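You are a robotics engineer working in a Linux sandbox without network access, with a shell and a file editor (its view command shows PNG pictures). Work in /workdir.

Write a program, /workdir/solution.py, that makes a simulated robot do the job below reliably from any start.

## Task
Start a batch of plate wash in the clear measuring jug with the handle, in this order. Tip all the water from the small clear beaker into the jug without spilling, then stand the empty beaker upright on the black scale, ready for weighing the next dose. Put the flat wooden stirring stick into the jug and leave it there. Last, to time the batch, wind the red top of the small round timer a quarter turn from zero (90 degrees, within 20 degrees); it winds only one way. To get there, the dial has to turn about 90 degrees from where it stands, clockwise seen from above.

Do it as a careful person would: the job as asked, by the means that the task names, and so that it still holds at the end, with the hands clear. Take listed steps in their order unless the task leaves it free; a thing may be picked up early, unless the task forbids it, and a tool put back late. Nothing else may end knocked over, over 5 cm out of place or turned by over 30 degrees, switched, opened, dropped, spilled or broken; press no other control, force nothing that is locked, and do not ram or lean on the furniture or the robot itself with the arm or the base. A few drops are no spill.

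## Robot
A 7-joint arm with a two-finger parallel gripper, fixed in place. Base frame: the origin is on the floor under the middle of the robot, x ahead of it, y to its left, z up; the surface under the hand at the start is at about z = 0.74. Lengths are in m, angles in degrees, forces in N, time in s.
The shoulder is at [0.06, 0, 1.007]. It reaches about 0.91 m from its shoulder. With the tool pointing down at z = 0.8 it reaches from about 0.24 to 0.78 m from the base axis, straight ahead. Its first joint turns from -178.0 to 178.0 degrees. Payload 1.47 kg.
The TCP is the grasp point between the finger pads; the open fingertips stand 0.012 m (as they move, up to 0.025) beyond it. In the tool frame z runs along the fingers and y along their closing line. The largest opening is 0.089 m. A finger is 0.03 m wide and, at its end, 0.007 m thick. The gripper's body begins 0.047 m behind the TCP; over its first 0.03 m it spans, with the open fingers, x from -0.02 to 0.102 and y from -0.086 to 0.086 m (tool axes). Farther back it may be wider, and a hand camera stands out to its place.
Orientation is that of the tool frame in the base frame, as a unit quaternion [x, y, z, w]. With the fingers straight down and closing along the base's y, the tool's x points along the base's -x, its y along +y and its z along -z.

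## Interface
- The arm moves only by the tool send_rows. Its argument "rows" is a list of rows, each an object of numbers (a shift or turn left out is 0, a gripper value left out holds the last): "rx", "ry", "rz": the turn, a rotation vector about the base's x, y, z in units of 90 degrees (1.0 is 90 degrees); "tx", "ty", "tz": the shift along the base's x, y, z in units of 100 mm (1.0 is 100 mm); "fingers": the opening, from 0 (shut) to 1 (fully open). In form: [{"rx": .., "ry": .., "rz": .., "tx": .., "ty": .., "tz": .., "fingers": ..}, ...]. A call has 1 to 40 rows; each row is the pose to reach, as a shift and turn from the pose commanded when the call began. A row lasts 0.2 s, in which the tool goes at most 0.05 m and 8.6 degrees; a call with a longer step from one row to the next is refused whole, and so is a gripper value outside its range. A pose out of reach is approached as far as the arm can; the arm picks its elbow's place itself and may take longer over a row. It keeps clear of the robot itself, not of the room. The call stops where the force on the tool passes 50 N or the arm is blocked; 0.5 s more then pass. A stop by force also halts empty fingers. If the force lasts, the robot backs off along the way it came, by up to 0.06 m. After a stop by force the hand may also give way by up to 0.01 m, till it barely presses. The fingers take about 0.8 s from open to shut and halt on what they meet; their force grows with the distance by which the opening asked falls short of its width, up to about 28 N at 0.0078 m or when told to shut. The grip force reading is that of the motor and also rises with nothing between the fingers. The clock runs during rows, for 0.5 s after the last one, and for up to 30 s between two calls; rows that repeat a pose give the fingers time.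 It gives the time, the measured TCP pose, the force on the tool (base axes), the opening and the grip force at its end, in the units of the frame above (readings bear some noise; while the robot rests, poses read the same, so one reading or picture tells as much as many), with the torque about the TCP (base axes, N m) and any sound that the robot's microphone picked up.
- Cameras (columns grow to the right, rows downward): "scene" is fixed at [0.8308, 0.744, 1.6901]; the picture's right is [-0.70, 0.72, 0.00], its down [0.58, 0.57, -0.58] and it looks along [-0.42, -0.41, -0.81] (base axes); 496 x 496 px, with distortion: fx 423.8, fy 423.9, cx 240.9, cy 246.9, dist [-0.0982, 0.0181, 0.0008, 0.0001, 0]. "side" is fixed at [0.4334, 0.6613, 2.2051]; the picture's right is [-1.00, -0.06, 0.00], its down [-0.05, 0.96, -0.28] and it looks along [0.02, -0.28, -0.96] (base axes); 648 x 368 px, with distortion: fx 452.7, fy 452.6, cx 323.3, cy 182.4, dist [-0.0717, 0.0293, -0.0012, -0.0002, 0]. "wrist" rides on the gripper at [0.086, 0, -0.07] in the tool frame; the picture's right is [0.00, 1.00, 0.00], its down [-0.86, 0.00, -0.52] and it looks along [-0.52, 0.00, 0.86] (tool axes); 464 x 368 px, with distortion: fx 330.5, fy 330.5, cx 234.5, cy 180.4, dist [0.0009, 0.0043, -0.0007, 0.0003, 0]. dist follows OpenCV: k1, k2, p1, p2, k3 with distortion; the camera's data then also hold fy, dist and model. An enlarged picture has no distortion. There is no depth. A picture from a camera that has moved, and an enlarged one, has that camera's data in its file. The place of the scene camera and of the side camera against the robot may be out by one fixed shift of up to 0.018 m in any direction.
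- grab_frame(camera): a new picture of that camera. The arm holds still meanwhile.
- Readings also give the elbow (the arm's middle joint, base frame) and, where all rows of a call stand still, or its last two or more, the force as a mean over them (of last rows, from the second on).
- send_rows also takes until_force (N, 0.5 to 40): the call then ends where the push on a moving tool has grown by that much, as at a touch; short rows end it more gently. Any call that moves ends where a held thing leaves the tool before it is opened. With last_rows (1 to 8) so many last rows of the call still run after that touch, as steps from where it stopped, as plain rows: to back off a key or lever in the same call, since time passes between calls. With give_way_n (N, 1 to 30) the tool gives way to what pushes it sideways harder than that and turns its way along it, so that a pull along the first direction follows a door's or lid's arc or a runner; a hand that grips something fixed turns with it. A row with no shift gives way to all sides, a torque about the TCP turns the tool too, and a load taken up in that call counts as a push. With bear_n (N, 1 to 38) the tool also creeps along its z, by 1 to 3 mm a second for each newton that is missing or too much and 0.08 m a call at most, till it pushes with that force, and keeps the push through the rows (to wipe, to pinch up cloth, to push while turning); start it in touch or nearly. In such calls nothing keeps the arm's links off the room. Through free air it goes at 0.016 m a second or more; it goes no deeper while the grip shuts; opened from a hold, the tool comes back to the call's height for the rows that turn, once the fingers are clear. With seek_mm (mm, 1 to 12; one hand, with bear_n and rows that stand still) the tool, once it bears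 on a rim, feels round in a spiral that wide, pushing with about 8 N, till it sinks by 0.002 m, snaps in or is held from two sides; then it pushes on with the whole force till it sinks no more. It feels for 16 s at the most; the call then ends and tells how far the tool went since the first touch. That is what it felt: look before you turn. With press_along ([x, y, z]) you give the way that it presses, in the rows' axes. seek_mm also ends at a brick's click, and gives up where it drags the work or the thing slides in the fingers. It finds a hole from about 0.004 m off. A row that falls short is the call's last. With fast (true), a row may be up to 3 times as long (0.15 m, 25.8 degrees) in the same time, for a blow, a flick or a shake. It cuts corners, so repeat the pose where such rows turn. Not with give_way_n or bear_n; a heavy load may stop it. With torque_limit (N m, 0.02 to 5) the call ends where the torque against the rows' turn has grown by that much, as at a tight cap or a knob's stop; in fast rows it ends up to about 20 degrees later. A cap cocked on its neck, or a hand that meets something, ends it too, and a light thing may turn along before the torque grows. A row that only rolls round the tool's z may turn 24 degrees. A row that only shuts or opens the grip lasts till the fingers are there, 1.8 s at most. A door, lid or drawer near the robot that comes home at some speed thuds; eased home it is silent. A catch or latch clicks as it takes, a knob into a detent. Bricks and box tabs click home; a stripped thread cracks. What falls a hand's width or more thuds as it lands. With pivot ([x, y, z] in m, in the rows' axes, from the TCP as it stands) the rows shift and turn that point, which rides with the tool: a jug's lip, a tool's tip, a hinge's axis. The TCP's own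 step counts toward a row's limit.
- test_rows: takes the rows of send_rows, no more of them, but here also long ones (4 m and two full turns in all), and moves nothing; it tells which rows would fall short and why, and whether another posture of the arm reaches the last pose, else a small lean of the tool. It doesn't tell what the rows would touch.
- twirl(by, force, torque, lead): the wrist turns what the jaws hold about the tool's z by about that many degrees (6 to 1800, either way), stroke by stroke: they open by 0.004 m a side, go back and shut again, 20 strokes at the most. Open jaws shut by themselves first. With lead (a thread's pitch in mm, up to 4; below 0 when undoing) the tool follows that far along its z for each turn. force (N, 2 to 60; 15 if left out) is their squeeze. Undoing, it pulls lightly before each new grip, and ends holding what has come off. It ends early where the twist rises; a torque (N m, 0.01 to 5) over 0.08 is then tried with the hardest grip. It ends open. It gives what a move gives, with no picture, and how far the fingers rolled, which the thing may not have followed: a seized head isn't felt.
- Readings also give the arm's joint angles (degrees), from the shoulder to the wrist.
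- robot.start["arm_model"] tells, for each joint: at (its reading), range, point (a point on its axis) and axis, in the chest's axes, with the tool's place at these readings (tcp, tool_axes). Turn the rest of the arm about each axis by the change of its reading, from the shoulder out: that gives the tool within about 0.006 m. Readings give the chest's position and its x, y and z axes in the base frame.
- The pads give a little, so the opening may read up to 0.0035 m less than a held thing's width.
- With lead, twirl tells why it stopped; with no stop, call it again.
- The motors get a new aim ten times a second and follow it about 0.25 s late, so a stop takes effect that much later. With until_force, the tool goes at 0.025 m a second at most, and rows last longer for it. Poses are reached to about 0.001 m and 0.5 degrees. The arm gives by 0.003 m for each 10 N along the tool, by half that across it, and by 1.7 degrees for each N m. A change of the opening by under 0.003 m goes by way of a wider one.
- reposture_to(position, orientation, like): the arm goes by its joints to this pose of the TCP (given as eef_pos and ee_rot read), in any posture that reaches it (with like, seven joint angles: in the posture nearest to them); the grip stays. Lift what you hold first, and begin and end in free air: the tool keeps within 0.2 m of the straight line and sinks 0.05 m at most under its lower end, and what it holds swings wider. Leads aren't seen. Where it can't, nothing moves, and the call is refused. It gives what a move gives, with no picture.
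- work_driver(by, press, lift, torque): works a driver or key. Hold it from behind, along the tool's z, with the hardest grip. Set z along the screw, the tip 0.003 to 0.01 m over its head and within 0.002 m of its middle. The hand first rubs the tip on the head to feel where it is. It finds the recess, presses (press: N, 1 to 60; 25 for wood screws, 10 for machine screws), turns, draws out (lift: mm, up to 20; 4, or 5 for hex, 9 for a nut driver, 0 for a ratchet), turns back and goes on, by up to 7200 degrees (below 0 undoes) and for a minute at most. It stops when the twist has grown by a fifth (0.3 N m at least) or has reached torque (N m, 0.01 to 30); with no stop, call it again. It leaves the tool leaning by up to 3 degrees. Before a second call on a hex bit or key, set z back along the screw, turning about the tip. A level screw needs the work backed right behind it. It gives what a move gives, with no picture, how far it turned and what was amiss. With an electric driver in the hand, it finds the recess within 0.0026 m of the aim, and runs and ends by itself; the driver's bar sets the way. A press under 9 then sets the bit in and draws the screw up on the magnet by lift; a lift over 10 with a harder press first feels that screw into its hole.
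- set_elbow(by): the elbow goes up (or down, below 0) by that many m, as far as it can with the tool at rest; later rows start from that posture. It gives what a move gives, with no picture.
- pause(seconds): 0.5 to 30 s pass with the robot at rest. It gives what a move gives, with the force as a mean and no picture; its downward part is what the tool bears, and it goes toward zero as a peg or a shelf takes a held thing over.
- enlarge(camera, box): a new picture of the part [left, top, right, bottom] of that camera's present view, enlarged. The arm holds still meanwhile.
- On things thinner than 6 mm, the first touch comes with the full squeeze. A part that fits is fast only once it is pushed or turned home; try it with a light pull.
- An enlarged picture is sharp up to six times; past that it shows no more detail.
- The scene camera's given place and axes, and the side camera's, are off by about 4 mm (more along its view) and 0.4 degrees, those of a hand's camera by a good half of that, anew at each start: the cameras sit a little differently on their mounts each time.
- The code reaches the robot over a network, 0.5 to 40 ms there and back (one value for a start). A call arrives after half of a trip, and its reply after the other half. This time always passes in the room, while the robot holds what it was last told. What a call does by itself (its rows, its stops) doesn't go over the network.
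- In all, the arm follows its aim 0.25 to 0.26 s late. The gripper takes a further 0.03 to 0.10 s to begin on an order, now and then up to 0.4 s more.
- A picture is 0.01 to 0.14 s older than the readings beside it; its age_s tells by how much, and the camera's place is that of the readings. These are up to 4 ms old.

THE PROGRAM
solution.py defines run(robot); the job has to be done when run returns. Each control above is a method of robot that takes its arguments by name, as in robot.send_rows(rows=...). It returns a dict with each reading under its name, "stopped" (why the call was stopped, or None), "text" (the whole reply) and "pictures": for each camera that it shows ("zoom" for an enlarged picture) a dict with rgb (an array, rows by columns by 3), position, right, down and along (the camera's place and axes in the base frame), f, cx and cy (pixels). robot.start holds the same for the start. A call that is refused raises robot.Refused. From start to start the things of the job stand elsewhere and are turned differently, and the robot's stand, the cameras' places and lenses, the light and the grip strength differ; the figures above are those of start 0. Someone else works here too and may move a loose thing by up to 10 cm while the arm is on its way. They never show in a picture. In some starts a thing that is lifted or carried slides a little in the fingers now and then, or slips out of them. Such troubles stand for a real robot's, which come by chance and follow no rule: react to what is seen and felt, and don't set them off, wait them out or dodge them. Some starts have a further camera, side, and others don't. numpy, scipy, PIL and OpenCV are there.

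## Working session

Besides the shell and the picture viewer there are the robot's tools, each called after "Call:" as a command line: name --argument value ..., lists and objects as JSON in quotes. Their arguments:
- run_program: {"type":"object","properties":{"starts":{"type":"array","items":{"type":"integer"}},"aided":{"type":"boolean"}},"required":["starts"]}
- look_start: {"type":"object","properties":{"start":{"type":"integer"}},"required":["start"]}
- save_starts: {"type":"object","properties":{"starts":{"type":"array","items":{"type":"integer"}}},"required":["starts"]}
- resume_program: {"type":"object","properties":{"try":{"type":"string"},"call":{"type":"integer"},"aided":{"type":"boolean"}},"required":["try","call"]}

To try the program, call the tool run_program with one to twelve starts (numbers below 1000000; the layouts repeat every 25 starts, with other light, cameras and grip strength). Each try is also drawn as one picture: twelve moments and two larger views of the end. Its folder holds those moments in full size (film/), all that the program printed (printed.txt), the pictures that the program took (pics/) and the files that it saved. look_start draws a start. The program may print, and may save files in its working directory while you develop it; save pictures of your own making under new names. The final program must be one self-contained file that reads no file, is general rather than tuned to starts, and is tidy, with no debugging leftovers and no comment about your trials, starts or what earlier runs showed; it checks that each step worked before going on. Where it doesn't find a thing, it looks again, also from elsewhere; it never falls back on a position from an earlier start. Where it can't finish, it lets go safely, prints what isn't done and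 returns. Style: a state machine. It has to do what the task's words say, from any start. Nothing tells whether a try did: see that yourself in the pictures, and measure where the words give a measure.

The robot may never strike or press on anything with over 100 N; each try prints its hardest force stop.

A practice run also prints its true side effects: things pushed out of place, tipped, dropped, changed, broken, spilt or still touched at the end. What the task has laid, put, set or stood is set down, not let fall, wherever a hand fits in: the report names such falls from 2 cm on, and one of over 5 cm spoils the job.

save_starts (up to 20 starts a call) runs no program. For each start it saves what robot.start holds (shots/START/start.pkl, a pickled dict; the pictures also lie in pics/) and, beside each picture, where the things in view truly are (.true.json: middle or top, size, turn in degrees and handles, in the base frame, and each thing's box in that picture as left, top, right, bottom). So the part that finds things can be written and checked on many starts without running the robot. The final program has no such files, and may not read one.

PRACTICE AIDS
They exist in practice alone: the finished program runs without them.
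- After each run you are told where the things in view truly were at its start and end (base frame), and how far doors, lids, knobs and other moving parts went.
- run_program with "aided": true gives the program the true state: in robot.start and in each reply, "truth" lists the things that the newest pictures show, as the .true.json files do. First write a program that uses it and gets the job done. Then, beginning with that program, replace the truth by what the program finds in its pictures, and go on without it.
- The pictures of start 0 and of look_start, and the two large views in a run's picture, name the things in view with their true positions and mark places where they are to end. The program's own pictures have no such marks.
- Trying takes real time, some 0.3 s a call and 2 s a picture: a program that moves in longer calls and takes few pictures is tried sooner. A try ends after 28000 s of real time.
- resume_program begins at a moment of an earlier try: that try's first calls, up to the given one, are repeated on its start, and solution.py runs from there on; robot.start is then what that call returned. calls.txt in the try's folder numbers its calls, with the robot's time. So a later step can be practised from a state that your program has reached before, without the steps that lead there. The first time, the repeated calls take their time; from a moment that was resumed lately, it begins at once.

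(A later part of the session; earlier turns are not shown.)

View /workdir/dev/m.png

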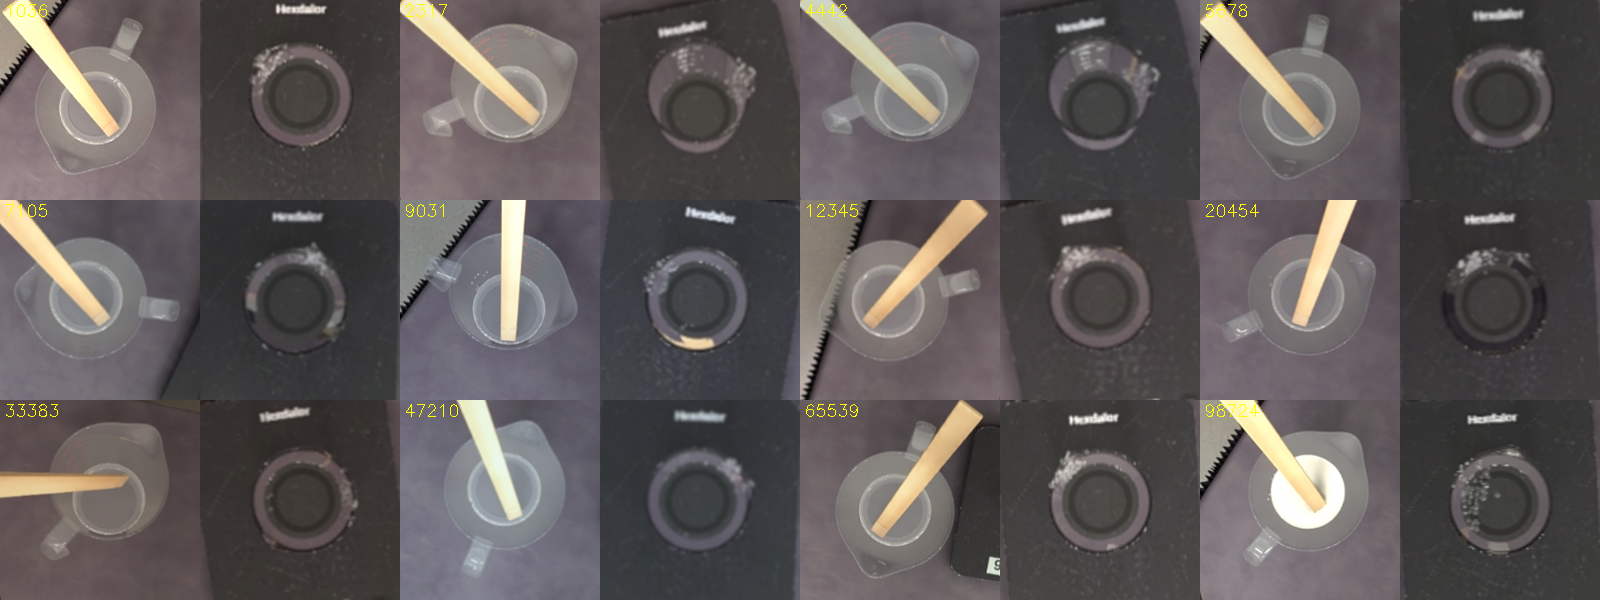

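View /workdir/runs/036_start33383/film.png

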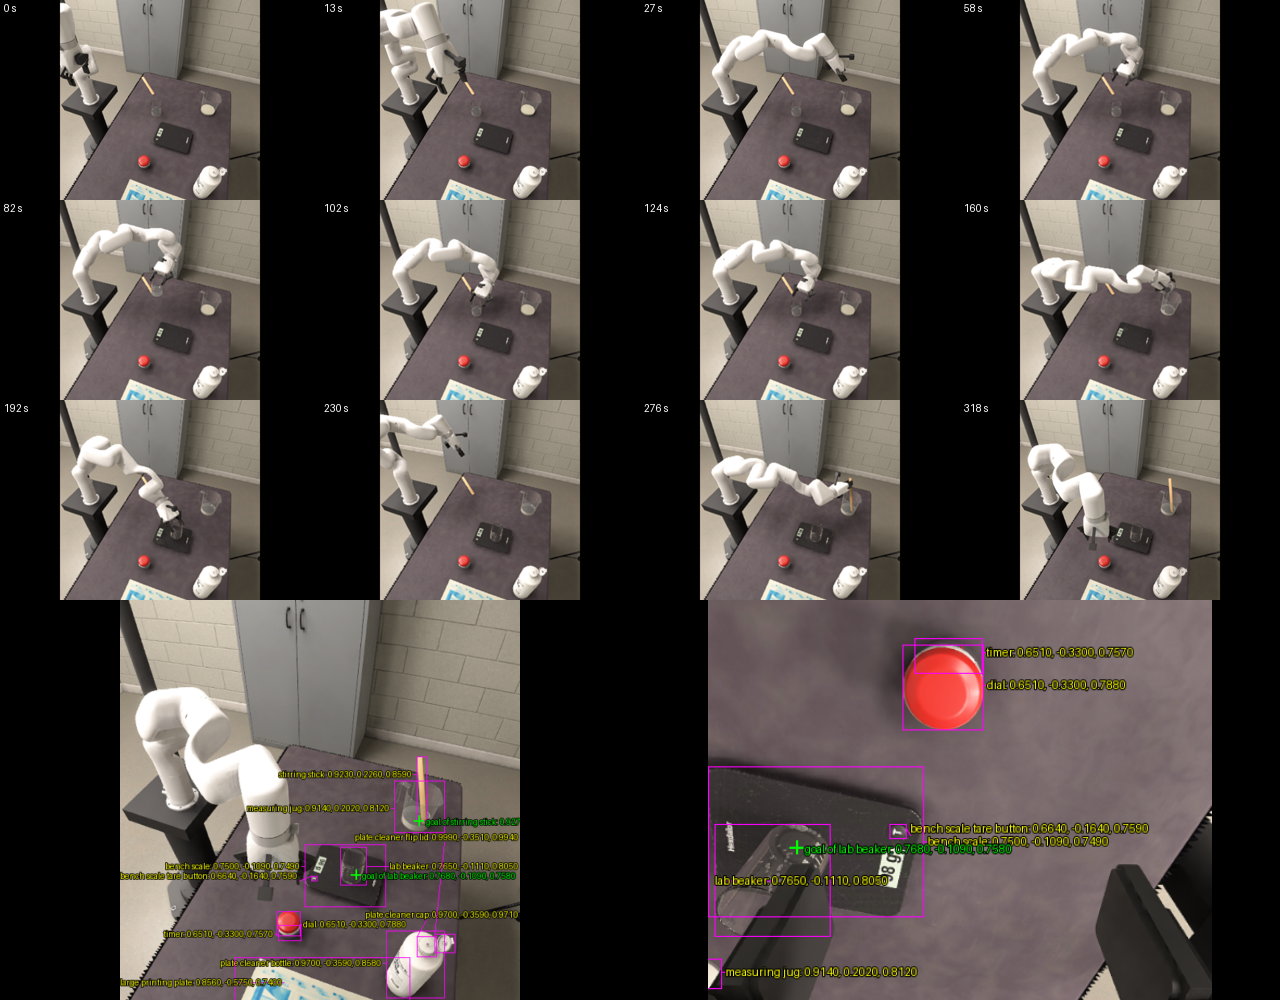

